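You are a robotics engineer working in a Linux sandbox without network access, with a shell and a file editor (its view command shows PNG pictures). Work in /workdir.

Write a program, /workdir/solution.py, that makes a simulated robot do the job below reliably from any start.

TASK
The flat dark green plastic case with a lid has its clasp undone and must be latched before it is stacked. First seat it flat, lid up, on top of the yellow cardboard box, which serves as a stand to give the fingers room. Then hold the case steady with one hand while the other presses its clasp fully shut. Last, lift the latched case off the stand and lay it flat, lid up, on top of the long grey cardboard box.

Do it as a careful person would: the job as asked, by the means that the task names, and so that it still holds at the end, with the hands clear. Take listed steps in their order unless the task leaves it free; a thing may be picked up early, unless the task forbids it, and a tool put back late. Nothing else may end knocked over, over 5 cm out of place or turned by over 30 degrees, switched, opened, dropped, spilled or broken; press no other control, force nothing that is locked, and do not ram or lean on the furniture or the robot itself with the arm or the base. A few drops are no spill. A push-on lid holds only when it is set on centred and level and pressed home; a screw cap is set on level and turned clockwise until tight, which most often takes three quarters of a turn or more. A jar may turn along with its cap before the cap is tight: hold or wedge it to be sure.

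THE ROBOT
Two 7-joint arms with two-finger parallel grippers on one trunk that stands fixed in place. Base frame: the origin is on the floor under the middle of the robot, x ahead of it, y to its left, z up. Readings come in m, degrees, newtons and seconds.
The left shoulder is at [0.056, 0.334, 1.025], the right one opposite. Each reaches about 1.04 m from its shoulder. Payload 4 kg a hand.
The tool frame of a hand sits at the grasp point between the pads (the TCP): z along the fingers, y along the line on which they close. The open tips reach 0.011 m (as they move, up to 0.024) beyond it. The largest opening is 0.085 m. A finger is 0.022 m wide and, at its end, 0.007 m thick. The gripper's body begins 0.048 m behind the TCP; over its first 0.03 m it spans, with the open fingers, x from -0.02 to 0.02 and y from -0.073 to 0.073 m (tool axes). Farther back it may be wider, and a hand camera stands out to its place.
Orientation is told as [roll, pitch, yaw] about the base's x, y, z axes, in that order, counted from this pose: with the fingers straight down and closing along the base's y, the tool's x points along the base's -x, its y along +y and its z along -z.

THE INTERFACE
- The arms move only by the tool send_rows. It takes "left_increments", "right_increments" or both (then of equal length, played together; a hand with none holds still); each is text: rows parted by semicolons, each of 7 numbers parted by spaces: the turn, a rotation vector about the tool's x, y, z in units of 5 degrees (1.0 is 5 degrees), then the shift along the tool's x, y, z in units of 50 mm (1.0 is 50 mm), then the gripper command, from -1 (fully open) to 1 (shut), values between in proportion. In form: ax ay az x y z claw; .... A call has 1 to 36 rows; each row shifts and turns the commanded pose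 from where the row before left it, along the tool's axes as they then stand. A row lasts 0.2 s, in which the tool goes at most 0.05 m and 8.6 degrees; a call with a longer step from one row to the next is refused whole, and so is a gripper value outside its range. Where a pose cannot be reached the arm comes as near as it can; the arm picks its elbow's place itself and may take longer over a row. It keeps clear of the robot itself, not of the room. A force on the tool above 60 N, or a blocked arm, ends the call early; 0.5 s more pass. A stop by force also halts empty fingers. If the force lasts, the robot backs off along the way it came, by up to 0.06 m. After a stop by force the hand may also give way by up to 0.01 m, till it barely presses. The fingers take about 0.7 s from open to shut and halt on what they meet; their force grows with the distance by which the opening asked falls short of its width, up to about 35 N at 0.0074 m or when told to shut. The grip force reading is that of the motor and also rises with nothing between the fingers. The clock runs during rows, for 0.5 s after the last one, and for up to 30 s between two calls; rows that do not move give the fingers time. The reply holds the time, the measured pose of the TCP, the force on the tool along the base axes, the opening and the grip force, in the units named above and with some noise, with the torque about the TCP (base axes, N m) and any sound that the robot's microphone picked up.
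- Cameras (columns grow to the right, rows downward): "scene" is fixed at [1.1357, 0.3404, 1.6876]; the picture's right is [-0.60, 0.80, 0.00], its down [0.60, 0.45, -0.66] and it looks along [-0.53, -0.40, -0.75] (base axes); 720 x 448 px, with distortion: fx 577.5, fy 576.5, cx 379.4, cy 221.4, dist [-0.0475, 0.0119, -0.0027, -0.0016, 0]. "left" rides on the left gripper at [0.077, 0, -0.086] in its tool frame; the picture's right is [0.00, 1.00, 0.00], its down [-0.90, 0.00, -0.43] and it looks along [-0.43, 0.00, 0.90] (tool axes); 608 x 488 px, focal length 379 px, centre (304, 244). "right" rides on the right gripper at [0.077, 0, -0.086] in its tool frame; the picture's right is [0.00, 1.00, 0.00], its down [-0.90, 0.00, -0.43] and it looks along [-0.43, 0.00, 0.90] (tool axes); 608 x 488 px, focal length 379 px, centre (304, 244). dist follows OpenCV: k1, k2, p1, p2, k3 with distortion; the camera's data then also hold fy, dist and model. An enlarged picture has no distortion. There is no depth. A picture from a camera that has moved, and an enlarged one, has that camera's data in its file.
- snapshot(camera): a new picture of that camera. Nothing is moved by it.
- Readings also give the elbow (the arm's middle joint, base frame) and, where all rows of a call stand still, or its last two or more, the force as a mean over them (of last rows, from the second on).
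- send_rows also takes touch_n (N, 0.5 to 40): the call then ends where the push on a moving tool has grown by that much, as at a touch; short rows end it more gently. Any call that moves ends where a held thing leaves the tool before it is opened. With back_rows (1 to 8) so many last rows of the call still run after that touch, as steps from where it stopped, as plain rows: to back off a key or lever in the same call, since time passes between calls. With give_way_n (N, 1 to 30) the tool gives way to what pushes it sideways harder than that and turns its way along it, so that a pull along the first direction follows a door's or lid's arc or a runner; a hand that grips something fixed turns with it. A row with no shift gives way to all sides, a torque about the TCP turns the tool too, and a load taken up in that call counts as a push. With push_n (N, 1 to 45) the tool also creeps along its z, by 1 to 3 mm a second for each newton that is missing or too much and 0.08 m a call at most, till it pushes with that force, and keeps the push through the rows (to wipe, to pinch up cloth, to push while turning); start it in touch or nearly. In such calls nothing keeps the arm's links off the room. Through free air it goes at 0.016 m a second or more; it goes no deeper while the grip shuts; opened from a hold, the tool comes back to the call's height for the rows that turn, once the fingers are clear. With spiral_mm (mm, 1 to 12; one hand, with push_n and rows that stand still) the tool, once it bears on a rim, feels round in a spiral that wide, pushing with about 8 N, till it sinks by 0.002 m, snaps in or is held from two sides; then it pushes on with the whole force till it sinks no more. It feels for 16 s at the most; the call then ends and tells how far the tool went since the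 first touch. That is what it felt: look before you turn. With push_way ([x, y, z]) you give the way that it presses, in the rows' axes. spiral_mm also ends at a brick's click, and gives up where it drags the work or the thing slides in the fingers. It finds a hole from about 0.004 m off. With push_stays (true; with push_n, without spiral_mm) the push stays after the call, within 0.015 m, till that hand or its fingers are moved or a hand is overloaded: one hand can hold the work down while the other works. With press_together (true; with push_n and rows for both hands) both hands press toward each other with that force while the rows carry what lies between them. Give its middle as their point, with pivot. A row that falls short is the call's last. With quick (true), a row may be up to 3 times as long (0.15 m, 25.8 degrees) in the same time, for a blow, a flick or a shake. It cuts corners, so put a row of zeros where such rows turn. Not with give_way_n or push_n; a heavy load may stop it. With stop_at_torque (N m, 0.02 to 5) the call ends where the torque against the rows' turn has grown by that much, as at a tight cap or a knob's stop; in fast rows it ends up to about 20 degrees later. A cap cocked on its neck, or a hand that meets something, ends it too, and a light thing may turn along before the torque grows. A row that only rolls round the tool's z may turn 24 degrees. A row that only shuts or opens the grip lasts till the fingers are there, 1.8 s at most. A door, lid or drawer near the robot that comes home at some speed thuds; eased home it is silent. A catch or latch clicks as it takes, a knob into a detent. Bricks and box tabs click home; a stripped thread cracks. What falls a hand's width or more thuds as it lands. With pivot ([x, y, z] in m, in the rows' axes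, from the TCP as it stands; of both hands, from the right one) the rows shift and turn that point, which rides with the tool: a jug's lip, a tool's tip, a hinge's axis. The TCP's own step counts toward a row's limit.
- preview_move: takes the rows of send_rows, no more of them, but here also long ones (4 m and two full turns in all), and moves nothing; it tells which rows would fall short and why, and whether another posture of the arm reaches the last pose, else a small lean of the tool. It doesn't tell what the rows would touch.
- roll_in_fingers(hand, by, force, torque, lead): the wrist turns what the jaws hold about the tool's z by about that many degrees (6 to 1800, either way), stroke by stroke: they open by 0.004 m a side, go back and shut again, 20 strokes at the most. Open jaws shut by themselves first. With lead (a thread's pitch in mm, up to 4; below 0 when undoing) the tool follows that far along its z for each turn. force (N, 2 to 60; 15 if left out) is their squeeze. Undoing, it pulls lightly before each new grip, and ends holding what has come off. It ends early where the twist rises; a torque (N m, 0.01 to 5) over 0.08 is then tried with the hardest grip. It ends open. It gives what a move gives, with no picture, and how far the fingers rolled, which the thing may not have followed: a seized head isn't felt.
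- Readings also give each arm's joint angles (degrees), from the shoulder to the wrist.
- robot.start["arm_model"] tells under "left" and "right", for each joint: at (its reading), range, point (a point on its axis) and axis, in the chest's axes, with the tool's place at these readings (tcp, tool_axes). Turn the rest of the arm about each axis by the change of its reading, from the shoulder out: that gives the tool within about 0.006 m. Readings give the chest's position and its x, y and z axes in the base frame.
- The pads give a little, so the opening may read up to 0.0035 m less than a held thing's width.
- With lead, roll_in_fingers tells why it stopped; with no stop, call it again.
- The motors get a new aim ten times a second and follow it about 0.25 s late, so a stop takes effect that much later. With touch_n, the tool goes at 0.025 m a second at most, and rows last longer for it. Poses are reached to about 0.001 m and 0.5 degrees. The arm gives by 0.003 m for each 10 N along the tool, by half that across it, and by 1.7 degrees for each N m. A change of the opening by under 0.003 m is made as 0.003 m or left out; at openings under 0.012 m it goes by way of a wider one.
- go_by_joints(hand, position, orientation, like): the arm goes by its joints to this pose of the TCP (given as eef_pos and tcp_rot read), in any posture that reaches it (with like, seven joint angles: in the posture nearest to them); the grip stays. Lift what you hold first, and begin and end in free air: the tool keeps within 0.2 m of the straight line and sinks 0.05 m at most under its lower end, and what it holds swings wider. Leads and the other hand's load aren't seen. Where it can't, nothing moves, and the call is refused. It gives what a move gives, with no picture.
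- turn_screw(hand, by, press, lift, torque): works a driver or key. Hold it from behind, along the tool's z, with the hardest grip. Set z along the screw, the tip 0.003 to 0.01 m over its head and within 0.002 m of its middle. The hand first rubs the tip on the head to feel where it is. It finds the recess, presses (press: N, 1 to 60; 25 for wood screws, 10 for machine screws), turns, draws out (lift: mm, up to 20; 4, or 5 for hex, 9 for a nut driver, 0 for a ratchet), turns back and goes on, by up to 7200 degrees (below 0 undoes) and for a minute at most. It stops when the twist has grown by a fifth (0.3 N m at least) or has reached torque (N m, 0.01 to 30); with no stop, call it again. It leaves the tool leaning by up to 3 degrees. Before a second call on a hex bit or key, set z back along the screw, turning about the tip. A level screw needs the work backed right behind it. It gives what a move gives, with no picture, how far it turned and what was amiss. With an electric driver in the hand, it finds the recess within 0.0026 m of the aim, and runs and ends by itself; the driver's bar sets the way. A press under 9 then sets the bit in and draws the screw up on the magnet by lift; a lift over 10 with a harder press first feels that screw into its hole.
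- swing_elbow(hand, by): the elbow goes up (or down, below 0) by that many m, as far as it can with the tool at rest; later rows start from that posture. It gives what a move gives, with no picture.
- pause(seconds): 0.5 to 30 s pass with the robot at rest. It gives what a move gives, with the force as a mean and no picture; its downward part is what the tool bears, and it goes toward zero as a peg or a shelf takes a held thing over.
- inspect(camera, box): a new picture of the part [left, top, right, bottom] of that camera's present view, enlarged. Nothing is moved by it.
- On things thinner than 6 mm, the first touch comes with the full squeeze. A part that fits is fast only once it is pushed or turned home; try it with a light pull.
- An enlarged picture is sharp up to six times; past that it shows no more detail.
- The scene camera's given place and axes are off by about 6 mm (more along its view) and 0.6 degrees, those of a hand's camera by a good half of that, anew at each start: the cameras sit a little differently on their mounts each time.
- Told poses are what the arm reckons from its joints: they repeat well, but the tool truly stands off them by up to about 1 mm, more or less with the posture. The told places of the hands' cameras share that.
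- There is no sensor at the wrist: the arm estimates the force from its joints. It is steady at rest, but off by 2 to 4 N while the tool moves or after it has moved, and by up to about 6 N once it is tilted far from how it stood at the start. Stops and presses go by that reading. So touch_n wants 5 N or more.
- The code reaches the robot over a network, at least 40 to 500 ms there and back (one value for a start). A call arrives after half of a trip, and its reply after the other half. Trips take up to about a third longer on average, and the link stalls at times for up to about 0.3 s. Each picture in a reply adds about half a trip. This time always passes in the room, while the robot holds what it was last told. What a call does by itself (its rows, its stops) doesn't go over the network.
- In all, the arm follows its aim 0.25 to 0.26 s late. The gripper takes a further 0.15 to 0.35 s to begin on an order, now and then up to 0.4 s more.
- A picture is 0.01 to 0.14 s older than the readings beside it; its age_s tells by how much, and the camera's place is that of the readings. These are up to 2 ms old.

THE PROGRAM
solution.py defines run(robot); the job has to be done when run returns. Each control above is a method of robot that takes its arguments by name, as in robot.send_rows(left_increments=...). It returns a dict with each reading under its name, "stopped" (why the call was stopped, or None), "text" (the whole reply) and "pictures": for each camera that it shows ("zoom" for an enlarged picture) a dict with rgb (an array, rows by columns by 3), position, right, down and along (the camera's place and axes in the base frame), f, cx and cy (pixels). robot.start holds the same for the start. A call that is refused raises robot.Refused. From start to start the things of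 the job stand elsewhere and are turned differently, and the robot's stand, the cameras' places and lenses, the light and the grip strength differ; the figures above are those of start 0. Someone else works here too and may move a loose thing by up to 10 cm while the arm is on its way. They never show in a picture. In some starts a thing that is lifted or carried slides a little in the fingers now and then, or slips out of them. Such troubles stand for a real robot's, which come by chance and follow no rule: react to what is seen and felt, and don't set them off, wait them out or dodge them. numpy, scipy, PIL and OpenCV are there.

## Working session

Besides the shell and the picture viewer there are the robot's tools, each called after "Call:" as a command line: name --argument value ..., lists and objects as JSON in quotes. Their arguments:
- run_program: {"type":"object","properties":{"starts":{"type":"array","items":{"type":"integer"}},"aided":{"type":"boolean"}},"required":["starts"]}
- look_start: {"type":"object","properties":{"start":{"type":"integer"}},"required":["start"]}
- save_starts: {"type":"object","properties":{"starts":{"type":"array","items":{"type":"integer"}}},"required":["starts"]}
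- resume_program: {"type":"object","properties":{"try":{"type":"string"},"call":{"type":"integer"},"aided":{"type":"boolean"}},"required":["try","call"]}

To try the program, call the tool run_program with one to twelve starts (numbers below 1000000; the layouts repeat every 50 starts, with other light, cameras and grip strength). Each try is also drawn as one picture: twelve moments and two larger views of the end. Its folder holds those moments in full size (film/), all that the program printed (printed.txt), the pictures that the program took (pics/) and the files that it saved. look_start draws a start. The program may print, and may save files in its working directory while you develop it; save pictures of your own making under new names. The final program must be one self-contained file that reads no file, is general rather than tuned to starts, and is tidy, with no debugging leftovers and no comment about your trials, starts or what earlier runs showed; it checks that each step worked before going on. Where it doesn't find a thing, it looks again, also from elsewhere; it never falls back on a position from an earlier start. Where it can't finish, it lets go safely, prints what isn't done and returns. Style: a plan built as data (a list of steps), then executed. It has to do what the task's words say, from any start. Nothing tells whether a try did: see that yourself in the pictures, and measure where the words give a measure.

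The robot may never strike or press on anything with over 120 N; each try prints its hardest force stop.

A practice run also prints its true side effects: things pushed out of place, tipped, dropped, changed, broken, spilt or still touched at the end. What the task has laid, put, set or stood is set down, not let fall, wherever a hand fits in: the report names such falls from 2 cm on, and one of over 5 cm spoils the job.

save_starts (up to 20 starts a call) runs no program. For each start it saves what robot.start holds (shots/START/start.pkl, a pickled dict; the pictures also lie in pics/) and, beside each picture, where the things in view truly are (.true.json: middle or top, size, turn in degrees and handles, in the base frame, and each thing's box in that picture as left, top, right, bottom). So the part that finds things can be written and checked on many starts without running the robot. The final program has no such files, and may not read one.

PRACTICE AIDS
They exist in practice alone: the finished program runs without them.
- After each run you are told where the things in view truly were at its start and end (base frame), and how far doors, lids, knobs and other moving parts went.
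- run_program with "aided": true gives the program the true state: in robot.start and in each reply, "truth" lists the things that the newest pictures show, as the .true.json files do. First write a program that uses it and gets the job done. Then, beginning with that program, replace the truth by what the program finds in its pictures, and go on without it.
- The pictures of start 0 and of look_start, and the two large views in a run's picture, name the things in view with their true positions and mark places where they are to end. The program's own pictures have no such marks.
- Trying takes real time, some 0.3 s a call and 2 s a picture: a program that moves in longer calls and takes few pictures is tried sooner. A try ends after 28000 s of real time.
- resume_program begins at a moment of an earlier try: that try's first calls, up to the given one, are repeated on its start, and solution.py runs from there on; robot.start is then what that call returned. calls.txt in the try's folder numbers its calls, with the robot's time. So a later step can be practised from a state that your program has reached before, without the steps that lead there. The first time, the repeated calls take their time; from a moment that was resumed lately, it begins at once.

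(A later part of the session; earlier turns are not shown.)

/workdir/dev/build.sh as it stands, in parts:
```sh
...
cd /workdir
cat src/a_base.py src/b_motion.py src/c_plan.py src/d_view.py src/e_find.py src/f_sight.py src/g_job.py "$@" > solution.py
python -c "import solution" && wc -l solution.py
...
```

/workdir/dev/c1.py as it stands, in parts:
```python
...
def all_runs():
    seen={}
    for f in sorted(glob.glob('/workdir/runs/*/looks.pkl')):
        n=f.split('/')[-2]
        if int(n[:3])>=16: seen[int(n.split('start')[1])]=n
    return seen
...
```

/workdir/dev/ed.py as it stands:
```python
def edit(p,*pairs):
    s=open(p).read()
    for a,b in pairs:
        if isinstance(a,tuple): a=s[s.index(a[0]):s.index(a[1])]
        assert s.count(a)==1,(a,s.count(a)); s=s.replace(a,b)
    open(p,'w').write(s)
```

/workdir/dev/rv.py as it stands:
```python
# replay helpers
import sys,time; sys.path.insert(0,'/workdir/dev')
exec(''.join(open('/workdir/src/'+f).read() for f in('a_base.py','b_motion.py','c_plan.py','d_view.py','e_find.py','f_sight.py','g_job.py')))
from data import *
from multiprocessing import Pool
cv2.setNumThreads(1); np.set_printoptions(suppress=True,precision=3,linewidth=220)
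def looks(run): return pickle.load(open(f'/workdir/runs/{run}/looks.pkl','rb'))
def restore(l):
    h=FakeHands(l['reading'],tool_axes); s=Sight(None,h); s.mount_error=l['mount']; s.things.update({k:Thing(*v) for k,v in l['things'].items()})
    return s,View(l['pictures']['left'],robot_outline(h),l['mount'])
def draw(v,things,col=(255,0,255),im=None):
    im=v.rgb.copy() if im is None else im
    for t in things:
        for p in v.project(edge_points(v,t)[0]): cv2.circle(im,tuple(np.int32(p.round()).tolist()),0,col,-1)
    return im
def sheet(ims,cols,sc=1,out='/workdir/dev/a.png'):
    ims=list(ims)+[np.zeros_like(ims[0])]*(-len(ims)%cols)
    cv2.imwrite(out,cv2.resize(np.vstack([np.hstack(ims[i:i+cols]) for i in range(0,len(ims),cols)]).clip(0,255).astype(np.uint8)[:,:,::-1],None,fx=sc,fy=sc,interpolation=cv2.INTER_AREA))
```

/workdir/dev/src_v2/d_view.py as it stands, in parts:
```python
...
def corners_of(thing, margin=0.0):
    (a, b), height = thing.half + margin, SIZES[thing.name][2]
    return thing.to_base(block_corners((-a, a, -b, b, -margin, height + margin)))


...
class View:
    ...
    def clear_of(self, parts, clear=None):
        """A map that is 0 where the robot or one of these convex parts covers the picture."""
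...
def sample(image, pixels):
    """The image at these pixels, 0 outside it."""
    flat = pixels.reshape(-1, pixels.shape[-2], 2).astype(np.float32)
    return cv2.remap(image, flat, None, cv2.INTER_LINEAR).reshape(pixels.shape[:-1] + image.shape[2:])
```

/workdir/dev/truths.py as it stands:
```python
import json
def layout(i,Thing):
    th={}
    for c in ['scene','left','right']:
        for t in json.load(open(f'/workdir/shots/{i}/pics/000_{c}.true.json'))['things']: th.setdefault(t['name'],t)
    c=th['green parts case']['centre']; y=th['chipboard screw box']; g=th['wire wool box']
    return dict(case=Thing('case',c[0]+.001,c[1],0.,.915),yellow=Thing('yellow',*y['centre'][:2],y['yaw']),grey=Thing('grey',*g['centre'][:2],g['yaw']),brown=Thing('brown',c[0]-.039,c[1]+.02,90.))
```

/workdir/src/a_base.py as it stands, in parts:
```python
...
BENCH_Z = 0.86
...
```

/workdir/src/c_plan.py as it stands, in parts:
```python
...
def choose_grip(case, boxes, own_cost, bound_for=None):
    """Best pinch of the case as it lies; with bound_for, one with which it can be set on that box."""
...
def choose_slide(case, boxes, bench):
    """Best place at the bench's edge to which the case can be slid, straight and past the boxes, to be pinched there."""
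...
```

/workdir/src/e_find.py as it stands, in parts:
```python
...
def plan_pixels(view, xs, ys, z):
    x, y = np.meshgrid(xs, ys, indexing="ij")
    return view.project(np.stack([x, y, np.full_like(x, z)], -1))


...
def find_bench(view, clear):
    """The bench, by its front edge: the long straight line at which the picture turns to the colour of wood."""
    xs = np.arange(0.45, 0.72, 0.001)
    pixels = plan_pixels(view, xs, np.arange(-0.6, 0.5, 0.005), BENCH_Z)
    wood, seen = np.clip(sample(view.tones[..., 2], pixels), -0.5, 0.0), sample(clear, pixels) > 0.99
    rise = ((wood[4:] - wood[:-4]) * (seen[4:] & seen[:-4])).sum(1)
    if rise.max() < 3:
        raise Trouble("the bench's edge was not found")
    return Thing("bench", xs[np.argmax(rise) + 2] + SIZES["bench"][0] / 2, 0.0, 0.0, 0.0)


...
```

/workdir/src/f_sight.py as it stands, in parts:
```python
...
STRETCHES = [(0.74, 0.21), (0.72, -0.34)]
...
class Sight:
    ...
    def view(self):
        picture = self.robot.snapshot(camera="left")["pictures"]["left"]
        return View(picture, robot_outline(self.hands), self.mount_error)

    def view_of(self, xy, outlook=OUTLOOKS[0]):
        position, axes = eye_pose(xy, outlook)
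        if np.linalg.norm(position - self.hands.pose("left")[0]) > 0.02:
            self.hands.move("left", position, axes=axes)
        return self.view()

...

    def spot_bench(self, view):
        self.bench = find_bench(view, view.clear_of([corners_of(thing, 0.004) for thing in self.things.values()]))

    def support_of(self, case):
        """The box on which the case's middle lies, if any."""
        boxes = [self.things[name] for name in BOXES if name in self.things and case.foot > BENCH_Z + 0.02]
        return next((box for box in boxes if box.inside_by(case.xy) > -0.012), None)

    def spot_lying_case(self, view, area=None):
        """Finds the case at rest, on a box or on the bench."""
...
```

```bash
cd /workdir && cat src/g_job.py; cat dev/c7.py; cat dev/log.py
```

```text
# ---------------------------------------------------------------- the job

READY = (np.array([0.70, -0.30, 1.26]), level_axes(5))
TRANSIT_Z, CARRY_Z = 1.05, 1.005
FINGERTIP = np.array([0.009, 0.0, 0.024])  # the edge of the shut fingers that presses, in the tool's frame
DRAG_TIP = np.array([-0.009, 0.0, 0.017])  # likewise, between the edges of the open fingers that drag
PRESS_STEP = np.array([0.002, -0.001, 0.0])  # in the case's frame
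FIRST_PRESS, HARD_PRESS = 26.0, 42.0  # N
ARMS_GIVE = 0.0003  # m for each N of a press
TWIST_TRAVEL = 0.012  # if the hands close in by more than this, the case is twisting in the fingers
EMPTY = 0.02  # shut further than this, the fingers hold nothing
FEASIBLE = 50.0  # plans that cost more break a hard limit
FIRM = 2.5  # holds that cost more may twist under the press


def pinch_pose(case, grip):
    return case.to_base([grip[0], grip[1], SIZES["case"][2] / 2]), level_axes(case.yaw + grip[2])


class Job:
    def __init__(self, robot):
        self.hands = Hands(robot)
        self.sight = Sight(robot, self.hands)
        self.things = self.sight.things
        self.grip = None  # where the right hand holds the case, while it does
        self.presses = 0

    # ---- the steps

    def survey(self):
        """Finds the case and the boxes, and calibrates the camera on them."""
        self.hands.take_posture("left", *eye_pose(STRETCHES[0]))
        for xy in STRETCHES:
            view = self.sight.view_of(xy)
            if "case" not in self.things:
                self.sight.spot_lying_case(view)
            self.sight.spot_boxes(view)
        for name in ("case", "yellow", "grey"):
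            if name not in self.things:
                self.sight.search(name)
        self.sight.calibrate()
        self.hands.take_posture("right", *READY)

    def move_case(self, onto):
        """Carries the case onto a box and makes sure that it lies there by itself."""
        if self.grip is None:
            if self.look_at_lying_case().foot == BENCH_Z:
                self.bring_to_edge()
            self.take(carry_cost, onto)
        self.put(onto)
        if not self.case_lies_on(onto):
            raise Trouble(f"the case does not lie well on the {LABELS[onto]}")

    def latch(self, stand):
        """Holds the case on its stand with the right hand while the left presses the clasp shut.

        The case is first seated anew if a press has failed or if it offers no firm hold as it lies.
        """
        def cost():
            case = self.things["case"]
            return press_cost(case.yaw) + choose_grip(case, self.sight.obstacles, twist_cost)[1]

        if self.presses or self.grip is not None or not self.case_lies_on(stand) or cost() > FIRM:
            self.move_case(stand)
            if cost() > FEASIBLE:
                raise Trouble("there is no room to hold the case and press its clasp")
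        self.take(twist_cost)
        if not self.clasp_is_shut():
            self.press_clasp()
        shut = self.clasp_is_shut()
        self.hands.asked_opening["left"] = WIDE
        self.sight.view_of(self.things["case"].xy)
        self.let_go_on(stand)
        if not shut:
            raise Trouble("the clasp did not take")

    # ---- looking

    def look_at_lying_case(self):
        self.sight.spot_boxes(self.sight.search("case"))
        return self.things["case"]

    def case_lies_on(self, name):
        case, box = self.look_at_lying_case(), self.things[name]
        return abs(case.foot - box.top) < 0.003 and box.inside_by(case.xy) > 0.008

    def follow_held_case(self):
        """Moves the case's known pose along with the hand."""
        if self.hands.opening("right") < EMPTY:
            self.grip = None
            raise Trouble("the case has left the fingers")
        position, axes = self.hands.pose("right")
        yaw = wrap(heading_of(axes) - self.grip[2])
        self.things["case"] = Thing("case", *(position[:2] - turned(self.grip[:2], yaw)), yaw, position[2] - SIZES["case"][2] / 2)

    def look_at_held_case(self):
        """Sees how the case now lies in the fingers. Returns the view."""
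        self.follow_held_case()
        view = self.sight.view()
        if self.sight.spot(view, "case", self.things["case"].foot) == SEEN:
            case, (position, axes) = self.things["case"], self.hands.pose("right")
            self.grip = np.array([*turned(position[:2] - case.xy, -case.yaw), wrap(heading_of(axes) - case.yaw)])
        return view

    def changed_since(self, before):
        """True if a thing near the case stands elsewhere than it did."""
        return any(name not in before or has_moved(thing, before[name], 0.006 if name == "case" else 0.012, 3 if name == "case" else 6)
                   for name, thing in self.things.items() if name != "tub")

    # ---- taking and putting

    def take(self, own_cost, bound_for=None):
        """Pinches the case, which has just been seen, where it overhangs what it lies on."""
        hands = self.hands
        hands.asked_opening["right"] = ROOMY
        for _ in range(4):
            before = dict(self.things)
            if not self.sight.support_of(before["case"]) and (before["case"].foot > BENCH_Z or not self.sight.bench):
                del self.things["case"]  # it is to be looked for afresh
                raise Trouble("what the case lies on was not seen")
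            grip, cost = choose_grip(before["case"], self.sight.round_the_case, own_cost, self.things.get(bound_for))
            if cost > FEASIBLE:
                raise Trouble("there is no room for the fingers at the case")
            position, axes = pinch_pose(before["case"], grip)
            outside = position - BACK_OFF * axes[:, 2] + 0.002 * UP
            for z in (TRANSIT_Z, outside[2]):
                hands.go("right", [*outside[:2], z], axes=axes, speed=0.2 if z == TRANSIT_Z else 0.1)
                self.look_at_lying_case()
                if self.changed_since(before):
                    hands.go("right", [*outside[:2], TRANSIT_Z])
                    break
            else:
                break
        else:
            raise Trouble("the things do not stay in place")
        position, axes = pinch_pose(self.things["case"], grip)
        hands.go("right", position - 0.06 * axes[:, 2] + 0.002 * UP, axes=axes, speed=0.05)
        hands.go("right", position + 0.002 * UP, touch_n=8)
        hands.go("right", position)
        hands.set_opening("right", SHUT)
        self.grip = grip
        self.look_at_held_case()
        if hands.opening("right") > 0.043 or pad_cover(self.grip) < 0.45:
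            self.let_go()
            raise Trouble("the fingers did not close flat on the case")

    def lift(self):
        """Raises the held case till it clears the boxes, further if it droops and so spreads the fingers. Returns the height."""
        hands = self.hands
        height = CARRY_Z + np.clip(6 * (hands.opening("right") - SIZES["case"][2]), 0.0, 0.05)
        if hands.aim["right"][0][2] < height - 0.005:
            hands.go("right", [*hands.aim["right"][0][:2], height], speed=0.05)
        return height

    def put(self, name):
        """Carries the held case over a box, sets it down by touch and lets go."""
        hands = self.hands
        self.lift()
        lifted, lifted_axes = hands.aim["right"]
        self.sight.spot_boxes(self.look_at_held_case())
        self.sight.spot_boxes(self.sight.search(name))
        for _ in range(4):
            box, grip = self.things[name], self.grip
            rest, cost = choose_rest(box, [other for other in self.sight.obstacles if other is not box], grip, name == "yellow")
            if cost > FEASIBLE:
                raise Trouble(f"there is no room for the hand at the {LABELS[name]}")
            position, axes = pinch_pose(rest, grip)
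            hands.go("right", [*position[:2], self.lift()], axes=axes, speed=0.12)
            before = dict(self.things, case=rest)
            if self.sight.spot_boxes(self.look_at_held_case())[name] != SEEN:
                hands.go("right", lifted, axes=lifted_axes, speed=0.12)
                self.follow_held_case()
                self.sight.search(name)
            elif not self.changed_since(before):
                break
        else:
            raise Trouble("the things do not stay in place")
        hands.go("right", position + 0.022 * UP, speed=0.05)
        hands.move("right", position - 0.007 * UP, touch_n=5, speed=0.015)
        if hands.pose("right")[0][2] > position[2] + 0.003:
            hands.move("right", position - 0.007 * UP, touch_n=10, speed=0.015)
        if abs(hands.pose("right")[0][2] - position[2]) > 0.005:
            raise Trouble(f"the case was not felt to rest on the {LABELS[name]}")
        hands.move("right", position)
        self.let_go_on(name)

    def let_go_on(self, name):
        """Lets go once the case's middle is seen to lie well over the box."""
        lost = self.sight.spot(self.look_at_held_case(), name) == LOST
        if lost or self.things[name].inside_by(self.things["case"].xy) < 0.010:
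            raise Trouble(f"the case is not well over the {LABELS[name]}")
        self.let_go()

    def let_go(self):
        """Opens the right hand and draws it out and up."""
        hands = self.hands
        self.grip = None
        hands.set_opening("right", ROOMY)
        position, axes = hands.aim["right"]
        outside = position - BACK_OFF * axes[:, 2]
        hands.move("right", outside, speed=0.06)
        hands.move("right", [*outside[:2], max(TRANSIT_Z, outside[2])])

    # ---- the clasp

    def clasp_is_shut(self):
        """True if the clasp has clicked under a press and no longer sticks out."""
        clicked = self.presses > 0 and "click" in self.hands.heard
        return clicked and not clasp_sticks_out(self.look_at_held_case(), self.things["case"])

    def press_clasp(self):
        """Folds the clasp down with the shut left fingers, presses it in and draws back."""
        hands = self.hands

        def tip_at(out, up):
            return self.things["case"].to_base(CLASP_PIVOT + [-out, 0.002, up]) - axes @ FINGERTIP

        for lean in (32, 38, 44, 50):
            axes = leaning_axes(max(self.things["case"].yaw, PRESS_HEADING), lean)
            if wrist_span("left", tip_at(0.013, 0.07), axes) < 0.70:
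                break
        hands.go("left", tip_at(0.04, 0.10), axes=axes)
        self.look_at_held_case()
        hands.set_opening("left", SHUT)
        hands.go("left", tip_at(0.013, 0.014), speed=0.08)
        hands.heard = ""
        self.presses += 1
        fold = [tip_at(0.013, -0.008), tip_at(0.012, -0.013), tip_at(0.010, -0.017)]
        hands.move("left", *fold, speed=0.02, loaded=True, rest=2)
        self.squeeze_till_click(FIRST_PRESS if self.presses == 1 else HARD_PRESS)
        hands.move("left", tip_at(0.03, -0.01), tip_at(0.04, 0.10), speed=0.08)

    def squeeze_till_click(self, limit):
        """Steps the hands toward each other, so that the case stays in place, and back again.

        It ends at the click, at the limit of the force, or where the case begins to twist.
        """
        hands = self.hands
        step = turn_z(self.things["case"].yaw) @ PRESS_STEP
        way = step / np.linalg.norm(step)

        def strain():
            return np.array([-hands.force("left") @ way, (hands.pose("left")[0] - hands.pose("right")[0]) @ way])

        idle, count = strain(), 0
        while "click" not in hands.heard and count < 8 + limit / 2:
            count += 1
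            whole = hands.shift_both(step, -step)
            force, travel = strain() - idle
            if not whole or force > limit or travel - ARMS_GIVE * force > TWIST_TRAVEL:
                break
        hands.shift_both(-count * step, count * step, 4)

    # ---- after trouble

    def bring_to_edge(self):
        """No finger fits under a case that lies on the bench, till it overhangs the bench's edge."""
        self.sight.spot_bench(self.sight.view_of(self.things["case"].xy))
        for _ in range(3):
            case = self.things["case"]
            if choose_grip(case, self.sight.round_the_case, carry_cost)[1] < FIRM:
                break
            goal, cost = choose_slide(case, self.sight.obstacles, self.sight.bench)
            if cost > FEASIBLE:
                raise Trouble("the case is hemmed in on the bench")
            self.drag(case, goal)
            self.look_at_lying_case()

    def drag(self, case, goal):
        """Slides the case with both right fingertips on its lid."""
        hands = self.hands
        hands.asked_opening["right"] = ROOMY
        way, turn = case.xy - SHOULDERS["right"][:2], wrap(goal.yaw - case.yaw)
        for lean in (15, 25, 35, 45):
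            axes = leaning_axes(np.degrees(np.arctan2(way[1], way[0])) - turn / 2, lean)
            start = np.append(case.xy, case.top) - axes @ DRAG_TIP
            if wrist_span("right", start, axes) < 0.67:
                break
        end_axes = turn_z(turn) @ axes
        end = np.append(goal.xy, goal.top) - end_axes @ DRAG_TIP
        hands.go("right", [*start[:2], TRANSIT_Z], axes=axes)
        hands.go("right", start + 0.025 * UP, speed=0.08)
        hands.move("right", start - 0.01 * UP, touch_n=5)
        depth = start[2] - hands.pose("right")[0][2]
        if abs(depth) > 0.008:
            raise Trouble("the lid was not felt where it was seen")
        hands.move("right", end - depth * UP, axes=end_axes, speed=0.03, push_n=10, push_way=list(-axes[2]))
        hands.move("right", [*hands.pose("right")[0][:2], TRANSIT_Z], speed=0.08)
        hands.move("right", [*(goal.xy - [0.05, 0.12]), TRANSIT_Z + 0.05], axes=level_axes(30))

    def regroup(self):
        """Brings the hands to where a step can begin afresh. A carried case stays in the fingers."""
        hands = self.hands
        hands.asked_opening["left"] = WIDE
        position = hands.pose("left")[0]
        hands.move("left", [*position[:2], max(position[2], 1.15)], speed=0.1)
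        hands.take_posture("left", *eye_pose(STRETCHES[0]))
        if self.grip is None or hands.opening("right") < EMPTY:
            self.let_go()
            hands.move("right", [*hands.pose("right")[0][:2], 1.15])
            hands.take_posture("right", *READY)

    def give_up(self):
        """Leaves a held case on whichever box takes it, or else on what lies under it."""
        for name in BOXES:
            if self.grip is not None and name in self.things:
                try:
                    self.put(name)
                except Trouble:
                    self.regroup()
        if self.grip is not None:
            self.hands.move("right", [*self.hands.pose("right")[0][:2], BENCH_Z], touch_n=5)
            self.let_go()


PLAN = [
    ("find the case and the boxes", Job.survey, ()),
    ("seat the case on the yellow box", Job.move_case, ("yellow",)),
    ("latch the clasp", Job.latch, ("yellow",)),
    ("lay the case on the grey box", Job.move_case, ("grey",)),
]
ATTEMPTS = 4


def run(robot):
    job = Job(robot)
    for number, (aim, step, arguments) in enumerate(PLAN):
        for _ in range(ATTEMPTS):
            try:
                step(job, *arguments)
                break
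            except (Trouble, robot.Refused) as trouble:
                print(f"Trying to {aim}: {trouble}.")
                job.regroup()
        else:
            job.give_up()
            print("Not done: " + "; ".join(aim for aim, _, _ in PLAN[number:]) + ".")
            return
    print("Done: the latched case lies on the grey box.")
exec(open('dev/rv.py').read())
from truths import layout
from c1 import all_runs
out=[]
for st,run in list(all_runs().items()):
    if st==7305: continue
    L=looks(run); T=layout(st%50,Thing); row=[]
    for i in (5,10,len(L)-1):
        s,v=restore(L[i]); s.spot_bench(v); row.append(s.bench.x-.5-(T['case'].x-.72))
    out.append(row)
out=np.array(out); print(np.quantile(out,[0,.1,.5,.9,1],axis=0).T)
L=looks('028_start7305'); s,v=restore(L[12]); s.spot_lying_case(v); s.spot_bench(v); print(s.bench,s.things); t=time.time()
g=choose_slide(s.things['case'],s.obstacles,s.bench); print(g,time.time()-t); print(choose_grip(g[0],s.round_the_case,carry_cost,s.things['yellow']),time.time()-t, L[12]['mount'])


# ---- dev logging
import pickle,time
NAMES={'chipboard screw box':'yellow','wire wool box':'grey','coach bolt box':'brown','spent battery tub':'tub'}
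def true_things(rep):
    out={}
    for t in rep.get('truth',[]):
        if t['name'] in NAMES: out[NAMES[t['name']]]=Thing(NAMES[t['name']],*t['centre'][:2],t['yaw'])
        if t['name']=='green parts case':
            yaw=wrap(t['yaw']+90); out['case']=Thing('case',*(np.array(t['centre'][:2])+turned([0.001,0],yaw)),yaw,t['centre'][2]-0.015); out['tilt']=t['tilt']
    return out
LOG=[]; TRUE={}; ERR={}; LINES=[]
def say(*a): LINES.append(' '.join(map(str,a)))
def _view(self):
    r=self.robot.snapshot(camera='left'); T=true_things(r); t=self.hands.reading['time_s']
    for n,x in T.items():
        if n in TRUE and n not in('case','tilt') and has_moved(x,TRUE[n],.005,3): print('TRUE MOVE',t,n,TRUE[n].xy,x.xy)
    if T.get('tilt',0)>2 and T['tilt']!=TRUE.get('tilt'): print('TILT',t,T['tilt'])
    TRUE.update(T); LOG.append(dict(t=t,pictures=r['pictures'],truth=r.get('truth',[]),things=dict((k,tuple(v.__dict__.values())) for k,v in self.things.items()),mount=self.mount_error,reading={k:v for k,v in self.hands.reading.items() if k not in('pictures','truth')}))
    say('view',len(LOG)-1,t)
    return View(r['pictures']['left'],robot_outline(self.hands),self.mount_error)
Sight.view=_view
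_spot=Sight.spot
def spot(self,view,name,foot=BENCH_Z,area=None):
    old=self.things.get(name); t0=time.time(); r=_spot(self,view,name,foot,area); e=self.things.get(name); s=''
    if r==SEEN and name in TRUE:
        d=(np.linalg.norm(e.xy-TRUE[name].xy)*1e3,abs(wrap(e.yaw-TRUE[name].yaw,360 if name=='case' else 180))); s='err %.1f %.1f'%d
        if self.mount_error is not None: ERR.setdefault(name,[]).append(d)
    if r==SEEN and old and self.mount_error is not None and has_moved(e,old,.012 if name!='tub' else .04,6 if name!='tub' else 30): print('seen moved',LOG[-1]['t'],len(LOG)-1,name,old.xy.round(3),round(old.yaw),'->',e.xy.round(3),round(e.yaw))
    if r==LOST and old and name=='case': print('lost',LOG[-1]['t'],len(LOG)-1,name,round(foot,3))
    say('  ',name,r,e and (e.xy.round(4),round(e.yaw,1),round(e.foot,3)),s,'%.1fs'%(time.time()-t0)); return r
Sight.spot=spot
def wrapf(name,fmt):
    f=globals()[name]
    def g(*a,**k):
        r=f(*a,**k); x=fmt(r,a)
        if x: say(name,x); NOTES.append(x)
        return r
    globals()[name]=g
NOTES=[]
import sys
wrapf('choose_grip',lambda r,a:'g%s c%.1f'%(np.round(r[0]*[1e3,1e3,1]).astype(int),r[1]))
wrapf('choose_rest',lambda r,a:'rest%.1f'%r[1] if sys._getframe(2).f_code.co_name=='put' else None)
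wrapf('choose_slide',lambda r,a:'slide %s %.0f -> %s %.0f c%.1f'%(a[0].xy.round(3),a[0].yaw,r[0].xy.round(3),r[0].yaw,r[1]))
wrapf('clasp_sticks_out',lambda r,a:f'tab {r}')
wrapf('fit_mount',lambda r,a:f'mount n{len(a[0])} {np.round(r[0][:3]*1e3,1)}')
_press=Job.press_clasp
def press(self):
    _press(self); NOTES.append('press yaw %.0f %s'%(self.things['case'].yaw,'click' in self.hands.heard))
Job.press_clasp=press
_note=Hands.note
def note(self,r):
    _note(self,r)
    say('R',r['time_s'],r['right_eef_pos'],r['right_tcp_rot'],r['right_grip_width'],r['right_contact_force'],r['right_torque'],r['right_joint angles'],'L',r['left_eef_pos'],r['left_contact_force'],r['stopped'])
    if r['stopped'] and 'as much as was asked' not in r['stopped']: print('STOP',r['time_s'],r['stopped'][:100])
    for l in r['text'].splitlines():
        if (l.startswith('heard') and 'click' not in l) or 'out of reach' in l: print(r['time_s'],l[:130])
Hands.note=note
_run=run
def run(robot):
    t0=time.process_time()
    try: _run(robot)
    finally:
        pickle.dump(LOG,open('looks.pkl','wb')); open('log.txt','w').write('\n'.join(LINES))
        print('; '.join(NOTES)); print(len(LOG),'views cpu %.0f'%(time.process_time()-t0),{k:tuple(np.max(v,0).round(1).tolist()) for k,v in ERR.items()})
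```

```bash
cd /workdir && cat dev/rv.py dev/ed.py dev/r2.py dev/fault_move.py dev/fault_deaf.py; ls runs | tail -20; ls runs/028_start7305
```

```text
# replay helpers
import sys,time; sys.path.insert(0,'/workdir/dev')
exec(''.join(open('/workdir/src/'+f).read() for f in('a_base.py','b_motion.py','c_plan.py','d_view.py','e_find.py','f_sight.py','g_job.py')))
from data import *
from multiprocessing import Pool
cv2.setNumThreads(1); np.set_printoptions(suppress=True,precision=3,linewidth=220)
def looks(run): return pickle.load(open(f'/workdir/runs/{run}/looks.pkl','rb'))
def restore(l):
    h=FakeHands(l['reading'],tool_axes); s=Sight(None,h); s.mount_error=l['mount']; s.things.update({k:Thing(*v) for k,v in l['things'].items()})
    return s,View(l['pictures']['left'],robot_outline(h),l['mount'])
def draw(v,things,col=(255,0,255),im=None):
    im=v.rgb.copy() if im is None else im
    for t in things:
        for p in v.project(edge_points(v,t)[0]): cv2.circle(im,tuple(np.int32(p.round()).tolist()),0,col,-1)
    return im
def sheet(ims,cols,sc=1,out='/workdir/dev/a.png'):
    ims=list(ims)+[np.zeros_like(ims[0])]*(-len(ims)%cols)
    cv2.imwrite(out,cv2.resize(np.vstack([np.hstack(ims[i:i+cols]) for i in range(0,len(ims),cols)]).clip(0,255).astype(np.uint8)[:,:,::-1],None,fx=sc,fy=sc,interpolation=cv2.INTER_AREA))
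def edit(p,*pairs):
    s=open(p).read()
    for a,b in pairs:
        if isinstance(a,tuple): a=s[s.index(a[0]):s.index(a[1])]
        assert s.count(a)==1,(a,s.count(a)); s=s.replace(a,b)
    open(p,'w').write(s)
exec(open('dev/rv.py').read())
run=sys.argv[1]; L=looks(run); ims=[]
for i in map(int,sys.argv[2:]):
    s,v=restore(L[i]); r=L[i]['reading']; im=v.rgb.copy()
    nx=L[min(i+1,len(L)-1)]['things']
    if 'case' in s.things: draw(v,[s.things['case']],(255,0,0),im)
    draw(v,[Thing(*x) for k,x in nx.items() if k!='case'],(0,255,255),im)
    cv2.putText(im,f"{i} t{L[i]['t']} w{r['right_grip_width']}",(5,15),0,.5,(0,0,255),2); ims.append(im); print(i,L[i]['t'],r['right_eef_pos'],r['right_tcp_rot'],r['right_grip_width'],r['right_contact_force'],r['right_torque'])
sheet(ims,3,1 if len(ims)<7 else .8)

# ---- dev: false beliefs that stand for moved things
RNG=[None]; DONE=set()
def shifted(t,d,a): return replace(t,x=t.x+d[0],y=t.y+d[1],yaw=t.yaw+a)
def rnd(x):
    while True:
        d=turned([RNG[0].uniform(.04,.10),0],RNG[0].uniform(0,360))
        if 0.6<x+d[0]<0.84: return d,RNG[0].uniform(-25,25)
_search=Sight.search
def search(self,name):
    v=_search(self,name)
    return v
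_boxes=Sight.spot_boxes
def boxes(self,view):
    r=_boxes(self,view); f=sys._getframe(1)
    if f.f_code.co_name=='put' and 'box' not in f.f_locals:
        name=f.f_locals['name']; k=(name,len([x for x in DONE if x[0]==name])); 
        if k[1]<2: DONE.add(k)
        if k[1]==1:
            d,a=rnd(self.things[name].x); self.things[name]=shifted(self.things[name],d,a); print('FAULT',name,d.round(3),round(a))
    return r
Sight.spot_boxes=boxes
_look=Job.look_at_lying_case
def look(self):
    r=_look(self); f=sys._getframe(1)
    if f.f_code.co_name=='take' and 'before' not in f.f_locals and RNG[0].random()<.5 and self.sight.support_of(self.things['case']):
        c=self.things['case']; b=self.sight.support_of(c); d,_=rnd(c.x)
        self.things['case']=shifted(c,d,0); self.things[b.name]=shifted(b,d,0); print('FAULT case+',b.name,d.round(3))
    return r
Job.look_at_lying_case=look
_run2=run
def run(robot):
    RNG[0]=np.random.default_rng(int(abs(robot.start['left_eef_pos'][0]*1e4+robot.start['right_eef_pos'][1]*1e5))); _run2(robot)

_n2=Hands.note
def n2(self,r):
    _n2(self,r)
    if 'click' in self.heard: print('click at',r['time_s'],r['left_contact_force']); self.heard=''
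Hands.note=n2
024_start2016
024_start66
025_start105
025_start118
025_start2016
026_start12029
026_start1265
026_start340017
026_start55523
026_start674
026_start7305
026_start88811
026_start9920
028_start432116
028_start650523
028_start674
028_start7305
028_start77720
028_start9920
029_start88811
calls.txt
film
film.png
log.txt
looks.pkl
pics
printed.txt
solution.py
```

```bash
cd /workdir && cat > dev/c8.py <<'E'
exec(open('dev/rv.py').read())
from truths import layout
from c1 import all_runs
def rise_of(view, clear):
    xs = np.arange(0.45, 0.72, 0.001)
    pixels = plan_pixels(view, xs, np.arange(-0.6, 0.5, 0.005), BENCH_Z)
    wood, seen = np.clip(sample(view.tones[..., 2], pixels), -0.5, 0.0), sample(clear, pixels) > 0.99
    rise = ((wood[4:] - wood[:-4]) * (seen[4:] & seen[:-4])).sum(1)
    return xs[np.argmax(rise)+2], rise.max()
out=[]
for st,run in list(all_runs().items()):
    L=looks(run); T=layout(st%50,Thing); row=[]
    for i in (0,1,5,10,len(L)-1):
        s,v=restore(L[i]); x,r=rise_of(v,v.clear_of([corners_of(t,0.004) for t in s.things.values()])); row+= [x-(T['case'].x-.72),r]
    print(run,np.array(row))
E
python dev/c8.py
```

```text
017_start57 [ 0.583 44.558  0.582 25.012  0.58  30.626  0.579 26.72   0.578 16.25 ]
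017_start64 [ 0.581 50.114  0.58  19.469  0.579 34.201  0.576 19.136  0.576 16.423]
021_start112 [ 0.582 21.515  0.582  9.135  0.581 34.869  0.576 13.593  0.579 13.393]
018_start113 [ 0.581 34.68   0.582 20.378  0.581 42.418  0.581 25.986  0.582 10.412]
018_start115 [ 0.58  43.903  0.578 21.777  0.581 38.05   0.581 20.793  0.579 20.309]
018_start116 [ 0.581 19.709  0.58   7.741  0.579 27.911  0.577 17.576  0.578 13.414]
018_start117 [ 0.576 34.441  0.573 15.96   0.579 30.93   0.58  13.197  0.575 19.397]
025_start118 [ 0.58  32.239  0.58  18.492  0.58  37.31   0.58  23.516  0.581 14.524]
018_start119 [ 0.576 41.063  0.573 20.508  0.581 37.893  0.58  27.673  0.579 14.644]
018_start120 [ 0.585 21.713  0.584  5.492  0.581 32.208  0.577 14.161  0.574 11.509]
018_start121 [ 0.581 30.947  0.581 17.078  0.58  34.84   0.58  21.064  0.581  6.45 ]
019_start122 [ 0.58  20.336  0.58  15.702  0.578 25.113  0.575 21.911  0.577 16.781]
019_start123 [ 0.575 32.74   0.574 20.294  0.58  33.96   0.578 27.445  0.579 19.94 ]
018_start124 [ 0.582 26.31   0.582 11.357  0.58  30.514  0.581 12.884  0.577 17.099]
019_start100 [ 0.583 48.203  0.581 23.163  0.58  42.205  0.58  21.907  0.58   2.618]
019_start101 [ 0.585 42.556  0.583 15.308  0.581 34.892  0.581 15.827  0.556  8.593]
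019_start102 [ 0.576 24.289  0.575 14.254  0.582 30.874  0.581 19.649  0.582 10.059]
019_start125 [ 0.579 30.057  0.579 17.641  0.581 38.546  0.579 26.992  0.579 16.927]
019_start126 [ 0.582 35.068  0.583 13.386  0.579 47.341  0.578 32.674  0.579 24.985]
019_start127 [ 0.577 27.433  0.576 10.752  0.58  31.703  0.579 15.202  0.576 10.138]
019_start128 [ 0.573 53.195  0.572 25.003  0.58  50.301  0.579 38.156  0.579 23.476]
019_start129 [ 0.581 39.967  0.581 22.147  0.578 38.346  0.578 21.226  0.575 22.789]
021_start103 [ 0.579 33.505  0.579 17.393  0.58  38.863  0.58  29.058  0.58  19.62 ]
021_start104 [ 0.575 27.001  0.574 17.989  0.58  37.013  0.576 23.072  0.58  16.692]
025_start105 [ 0.583 43.154  0.583 22.657  0.579 52.684  0.579 41.833  0.578 41.741]
021_start106 [ 0.58  24.646  0.579 12.066  0.58  34.728  0.578 22.301  0.577 15.588]
021_start107 [ 0.583 35.48   0.581 17.418  0.577 26.823  0.574 17.893  0.572 15.243]
021_start108 [ 0.587 25.035  0.587 10.576  0.581 33.631  0.581 22.202  0.581 16.835]
021_start109 [ 0.577 33.783  0.577 17.971  0.58  42.072  0.58  30.251  0.58  21.175]
025_start2016 [ 0.579 20.669  0.578 10.574  0.579 31.448  0.578 29.077  0.579 19.961]
023_start300014 [ 0.577 46.666  0.577 23.279  0.581 29.127  0.58  19.139  0.578 16.474]
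023_start41022 [ 0.583 30.428  0.579 14.128  0.579 29.813  0.574 20.867  0.575 15.757]
023_start5010 [ 0.578 40.391  0.577 18.399  0.58  29.783  0.577 11.086  0.578 11.323]
023_start70011 [ 0.582 25.088  0.583 12.253  0.581 31.976  0.582 20.432  0.578 15.397]
023_start900018 [ 0.581 31.917  0.58  17.43   0.58  41.259  0.58  26.446  0.58  10.042]
026_start12029 [ 0.578 43.135  0.578 21.748  0.579 44.88   0.58  22.392  0.575 16.523]
026_start1265 [ 0.576 26.397  0.574 14.398  0.58  24.361  0.579 15.917  0.577 14.364]
026_start340017 [ 0.577 39.83   0.576 22.307  0.58  31.742  0.582 15.267  0.577 23.305]
026_start55523 [ 0.582 41.711  0.581 20.889  0.579 38.171  0.578 28.893  0.579 23.052]
028_start674 [ 0.588 27.346  0.586 14.089  0.581 37.089  0.581 12.615  0.578 20.098]
028_start7305 [ 0.579 37.504  0.58  20.205  0.581 45.285  0.581 27.898  0.581 39.115]
026_start88811 [ 0.584 35.078  0.583 19.113  0.58  37.795  0.58  18.113  0.577 17.393]
028_start9920 [ 0.586 14.453  0.586  4.123  0.582 29.366  0.578 12.712  0.574 10.555]
028_start432116 [ 0.58  26.235  0.58   9.349  0.58  38.908  0.578 30.076  0.579 22.181]
028_start650523 [ 0.584 36.996  0.581 18.924  0.58  32.544  0.578 21.972  0.579 18.882]
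028_start77720 [ 0.582 29.967  0.582  9.     0.579 43.855  0.576 23.418  0.576 14.091]
```

View /workdir/runs/028_start7305/film.png

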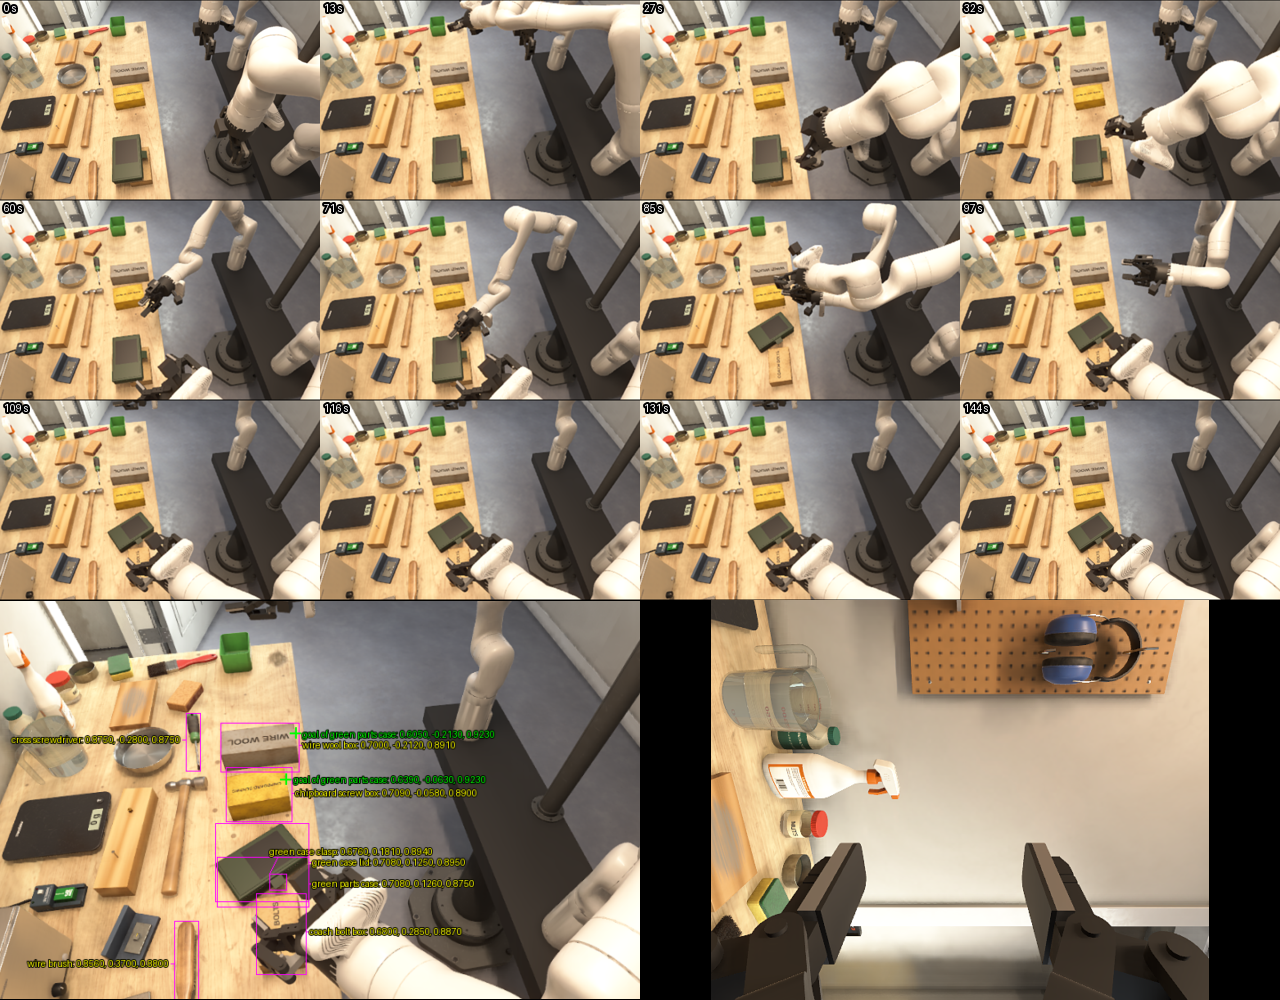

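```bash
cd /workdir && python - <<'E'
exec(open('dev/ed.py').read())
edit('src/e_find.py',("if rise.max() < 3:","if rise.max() < 8:"))
edit('src/f_sight.py',(("    def spot_bench(self, view):","    def support_of"),'''    def spot_bench(self):
        view = self.view_of(STRETCHES[0])
        self.bench = find_bench(view, view.clear_of([corners_of(thing, 0.004) for thing in self.things.values()]))

'''))
edit('src/g_job.py',("self.sight.spot_bench(self.sight.view_of(self.things[\"case\"].xy))","self.sight.spot_bench()"))
E
cat > dev/c7.py <<'E'
exec(open('dev/rv.py').read())
L=looks('028_start7305'); s,v=restore(L[12]); s.spot_lying_case(v); s.bench=find_bench(v,v.clear); print(s.bench,s.things); t=time.time()
g=choose_slide(s.things['case'],s.obstacles,s.bench); print(g,time.time()-t); print(choose_grip(g[0],s.round_the_case,carry_cost,s.things['yellow']),time.time()-t, L[12]['mount'])
E
python dev/c7.py; dev/build.sh dev/log.py
```

```text
Thing(name='bench', x=np.float64(1.0810000000000002), y=0.0, yaw=0.0, foot=0.0) {'yellow': Thing(name='yellow', x=np.float64(0.7091245597989475), y=np.float64(-0.05833038649584258), yaw=np.float64(4.486884216734642), foot=0.86), 'grey': Thing(name='grey', x=np.float64(0.7005687637336159), y=np.float64(-0.21226623538645767), yaw=np.float64(0.6361578934083529), foot=0.86), 'tub': Thing(name='tub', x=np.float64(0.7618000000000004), y=np.float64(-0.6420999999999999), yaw=np.float64(-92.80000000000004), foot=0.86), 'brown': Thing(name='brown', x=np.float64(0.6805002409254286), y=np.float64(0.2851685271872685), yaw=np.float64(-89.59343039827445), foot=0.86), 'case': Thing(name='case', x=np.float64(0.7091000000000004), y=np.float64(0.1257000000000009), yaw=np.float64(-60.599999999999994), foot=0.86)}
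(Thing(name='case', x=np.float64(0.6170000000000002), y=np.float64(0.12570000000000087), yaw=np.float64(-75.6), foot=0.86), np.float64(0.06590013465089804)) 1.3225488662719727
(array([-0.036, -0.066, 60.   ]), np.float64(0.1350680342983736)) 15.605576515197754 [ 0.001  0.001  0.    -0.001 -0.006  0.004]
1333 solution.py
```

Call:
run_program --starts '[7305]'

```text
start 7305: the program ran to its end; ended at 193 s after 96 calls; force stops 0; side effects: none; picture: runs/030_start7305/film.png
truly, at the start (base frame, m): green parts case middle [0.719, 0.265, 0.93], turned -90.0 degrees; chipboard screw box middle [0.709, -0.058, 0.89], turned 4.0 degrees; green case clasp middle [0.655, 0.265, 0.949], turned to 70.0 degrees (shut 0.0, open 80.0); wire wool box middle [0.7, -0.212, 0.891], turned 0.0 degrees; green case lid middle [0.72, 0.265, 0.95], turned to -0.0 degrees (shut 0.0, open 170.0); coach bolt box middle [0.68, 0.285, 0.887], turned -90.0 degrees
truly, at the end (base frame, m): green parts case middle [0.7, -0.22, 0.937], turned -83.0 degrees; chipboard screw box middle [0.709, -0.058, 0.89], turned 4.0 degrees; green case clasp middle [0.646, -0.227, 0.947], turned to -0.0 degrees (shut 0.0, open 80.0); wire wool box middle [0.7, -0.212, 0.891], turned 0.0 degrees; green case lid middle [0.702, -0.22, 0.957], turned to -0.0 degrees (shut 0.0, open 170.0); cross screwdriver middle [0.875, -0.28, 0.875], turned 98.0 degrees; spent battery tub middle [0.76, -0.64, 0.895], turned -90.0 degrees; sanding block middle [0.915, -0.475, 0.875], turned -114.0 degrees; hammer middle [0.898, 0.01, 0.876], turned -93.0 degrees; steel parts dish middle [1.0, -0.25, 0.881], turned -90.0 degrees
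truly, parts that move: green case clasp turns from 0 (shut) to 80 (open) degrees: 70 at the start, -0 to 70 on the way, -0 at the end; green case lid turns from 0 (shut) to 170 (open) degrees: -0 at the start, -0 to -0 on the way, -0 at the end; bracket bolt turns from 0 (shut) to 200 (open) degrees: 0 at the start, 0 to 0 on the way, 0 at the end; started nail slides from 0 (shut) to 24 (open) mm: 0 at the start, 0 to 0 on the way, 0 at the end; left workbench drawer slides from 0 (shut) to 544 (open) mm: 0 at the start, 0 to 0 on the way, 0 at the end; ultrasonic bath power button slides from 0 (shut) to 2 (open) mm: -0 at the start, -0 to -0 on the way, -0 at the end; ultrasonic bath timer knob turns from 0 (shut) to 270 (open) degrees: 0 at the start, 0 to 0 on the way, 0 at the end; started screw turns from 0 (shut) to 1656 (open) degrees: 0 at the start, 0 to 0 on the way, 0 at the end
Done: the latched case lies on the grey box.
mount n15 [1.1 0.6 0.6]; g[-28 -75  45] c2.0; rest1.5; g[ 32 -66  75] c0.1; g[ 32 -66  75] c0.1; press yaw -86 True; tab False; g[-36 -66  52] c0.2; rest0.1
31 views cpu 21 {}
```

```bash
cd /workdir && sed -n 30,46p runs/028_start7305/calls.txt | cut -c1-150
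```

```text
30 85.2 s send_rows
31 86.2 s send_rows
32 88.9 s go_by_joints
33 90.9 s send_rows
34 93.4 s send_rows
35 94.7 s send_rows
36 96.8 s send_rows
37 102.5 s go_by_joints
38 103.7 s send_rows
39 104.1 s snapshot
40 106.0 s send_rows
41 107.4 s go_by_joints
42 108.7 s send_rows
43 111.2 s send_rows
44 112.2 s send_rows
45 113.8 s send_rows
46 116.3 s go_by_joints
```

Call:
resume_program --try "028_start7305" --call 39

```text
start 7305: the program ran to its end; ended at 313 s after 105 calls; force stops 0; side effects: none; picture: runs/031_start7305/film.png
truly, at the start (base frame, m): green parts case middle [0.719, 0.265, 0.93], turned -90.0 degrees; chipboard screw box middle [0.709, -0.058, 0.89], turned 4.0 degrees; green case clasp middle [0.655, 0.265, 0.949], turned to 70.0 degrees (shut 0.0, open 80.0); wire wool box middle [0.7, -0.212, 0.891], turned 0.0 degrees; green case lid middle [0.72, 0.265, 0.95], turned to -0.0 degrees (shut 0.0, open 170.0); coach bolt box middle [0.68, 0.285, 0.887], turned -90.0 degrees
truly, at the end (base frame, m): green parts case middle [0.704, -0.219, 0.937], turned -84.0 degrees; chipboard screw box middle [0.709, -0.058, 0.89], turned 4.0 degrees; green case clasp middle [0.649, -0.224, 0.947], turned to -0.0 degrees (shut 0.0, open 80.0); wire wool box middle [0.7, -0.212, 0.891], turned 0.0 degrees; green case lid middle [0.705, -0.219, 0.957], turned to -0.0 degrees (shut 0.0, open 170.0); cross screwdriver middle [0.875, -0.28, 0.875], turned 98.0 degrees; spent battery tub middle [0.76, -0.64, 0.895], turned -90.0 degrees; sanding block middle [0.915, -0.475, 0.875], turned -114.0 degrees; hammer middle [0.898, 0.01, 0.876], turned -93.0 degrees; steel parts dish middle [1.0, -0.25, 0.881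], turned -90.0 degrees
truly, parts that move: green case clasp turns from 0 (shut) to 80 (open) degrees: 70 at the start, -0 to 70 on the way, -0 at the end; green case lid turns from 0 (shut) to 170 (open) degrees: -0 at the start, -0 to -0 on the way, -0 at the end; bracket bolt turns from 0 (shut) to 200 (open) degrees: 0 at the start, 0 to 0 on the way, 0 at the end; left workbench drawer slides from 0 (shut) to 544 (open) mm: 0 at the start, 0 to 0 on the way, 0 at the end; ultrasonic bath power button slides from 0 (shut) to 2 (open) mm: -0 at the start, -0 to -0 on the way, -0 at the end; ultrasonic bath timer knob turns from 0 (shut) to 270 (open) degrees: 0 at the start, 0 to 0 on the way, 0 at the end; right workbench drawer slides from 0 (shut) to 544 (open) mm: 0 at the start, 0 to 0 on the way, 0 at the end; started nail slides from 0 (shut) to 24 (open) mm: 0 at the start, 0 to 0 on the way, 0 at the end
seen moved 164.8 7 case [0.708 0.125] -60 -> [0.621 0.123] -76
Done: the latched case lies on the grey box.
mount n11 [0.7 0.3 0.8]; g[-36 -78  60] c383.2; slide [0.708 0.125] -60 -> [0.617 0.125] -75 c0.1; g[-32 -69  68] c0.1; g[-28 -69  75] c0.2; rest1.4; g[ 32 -66  75] c0.2; g[ 32 -66  75] c0.2; press yaw -85 True; tab False; g[-36 -66  52] c0.2; rest0.1
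33 views cpu 23 {}
```

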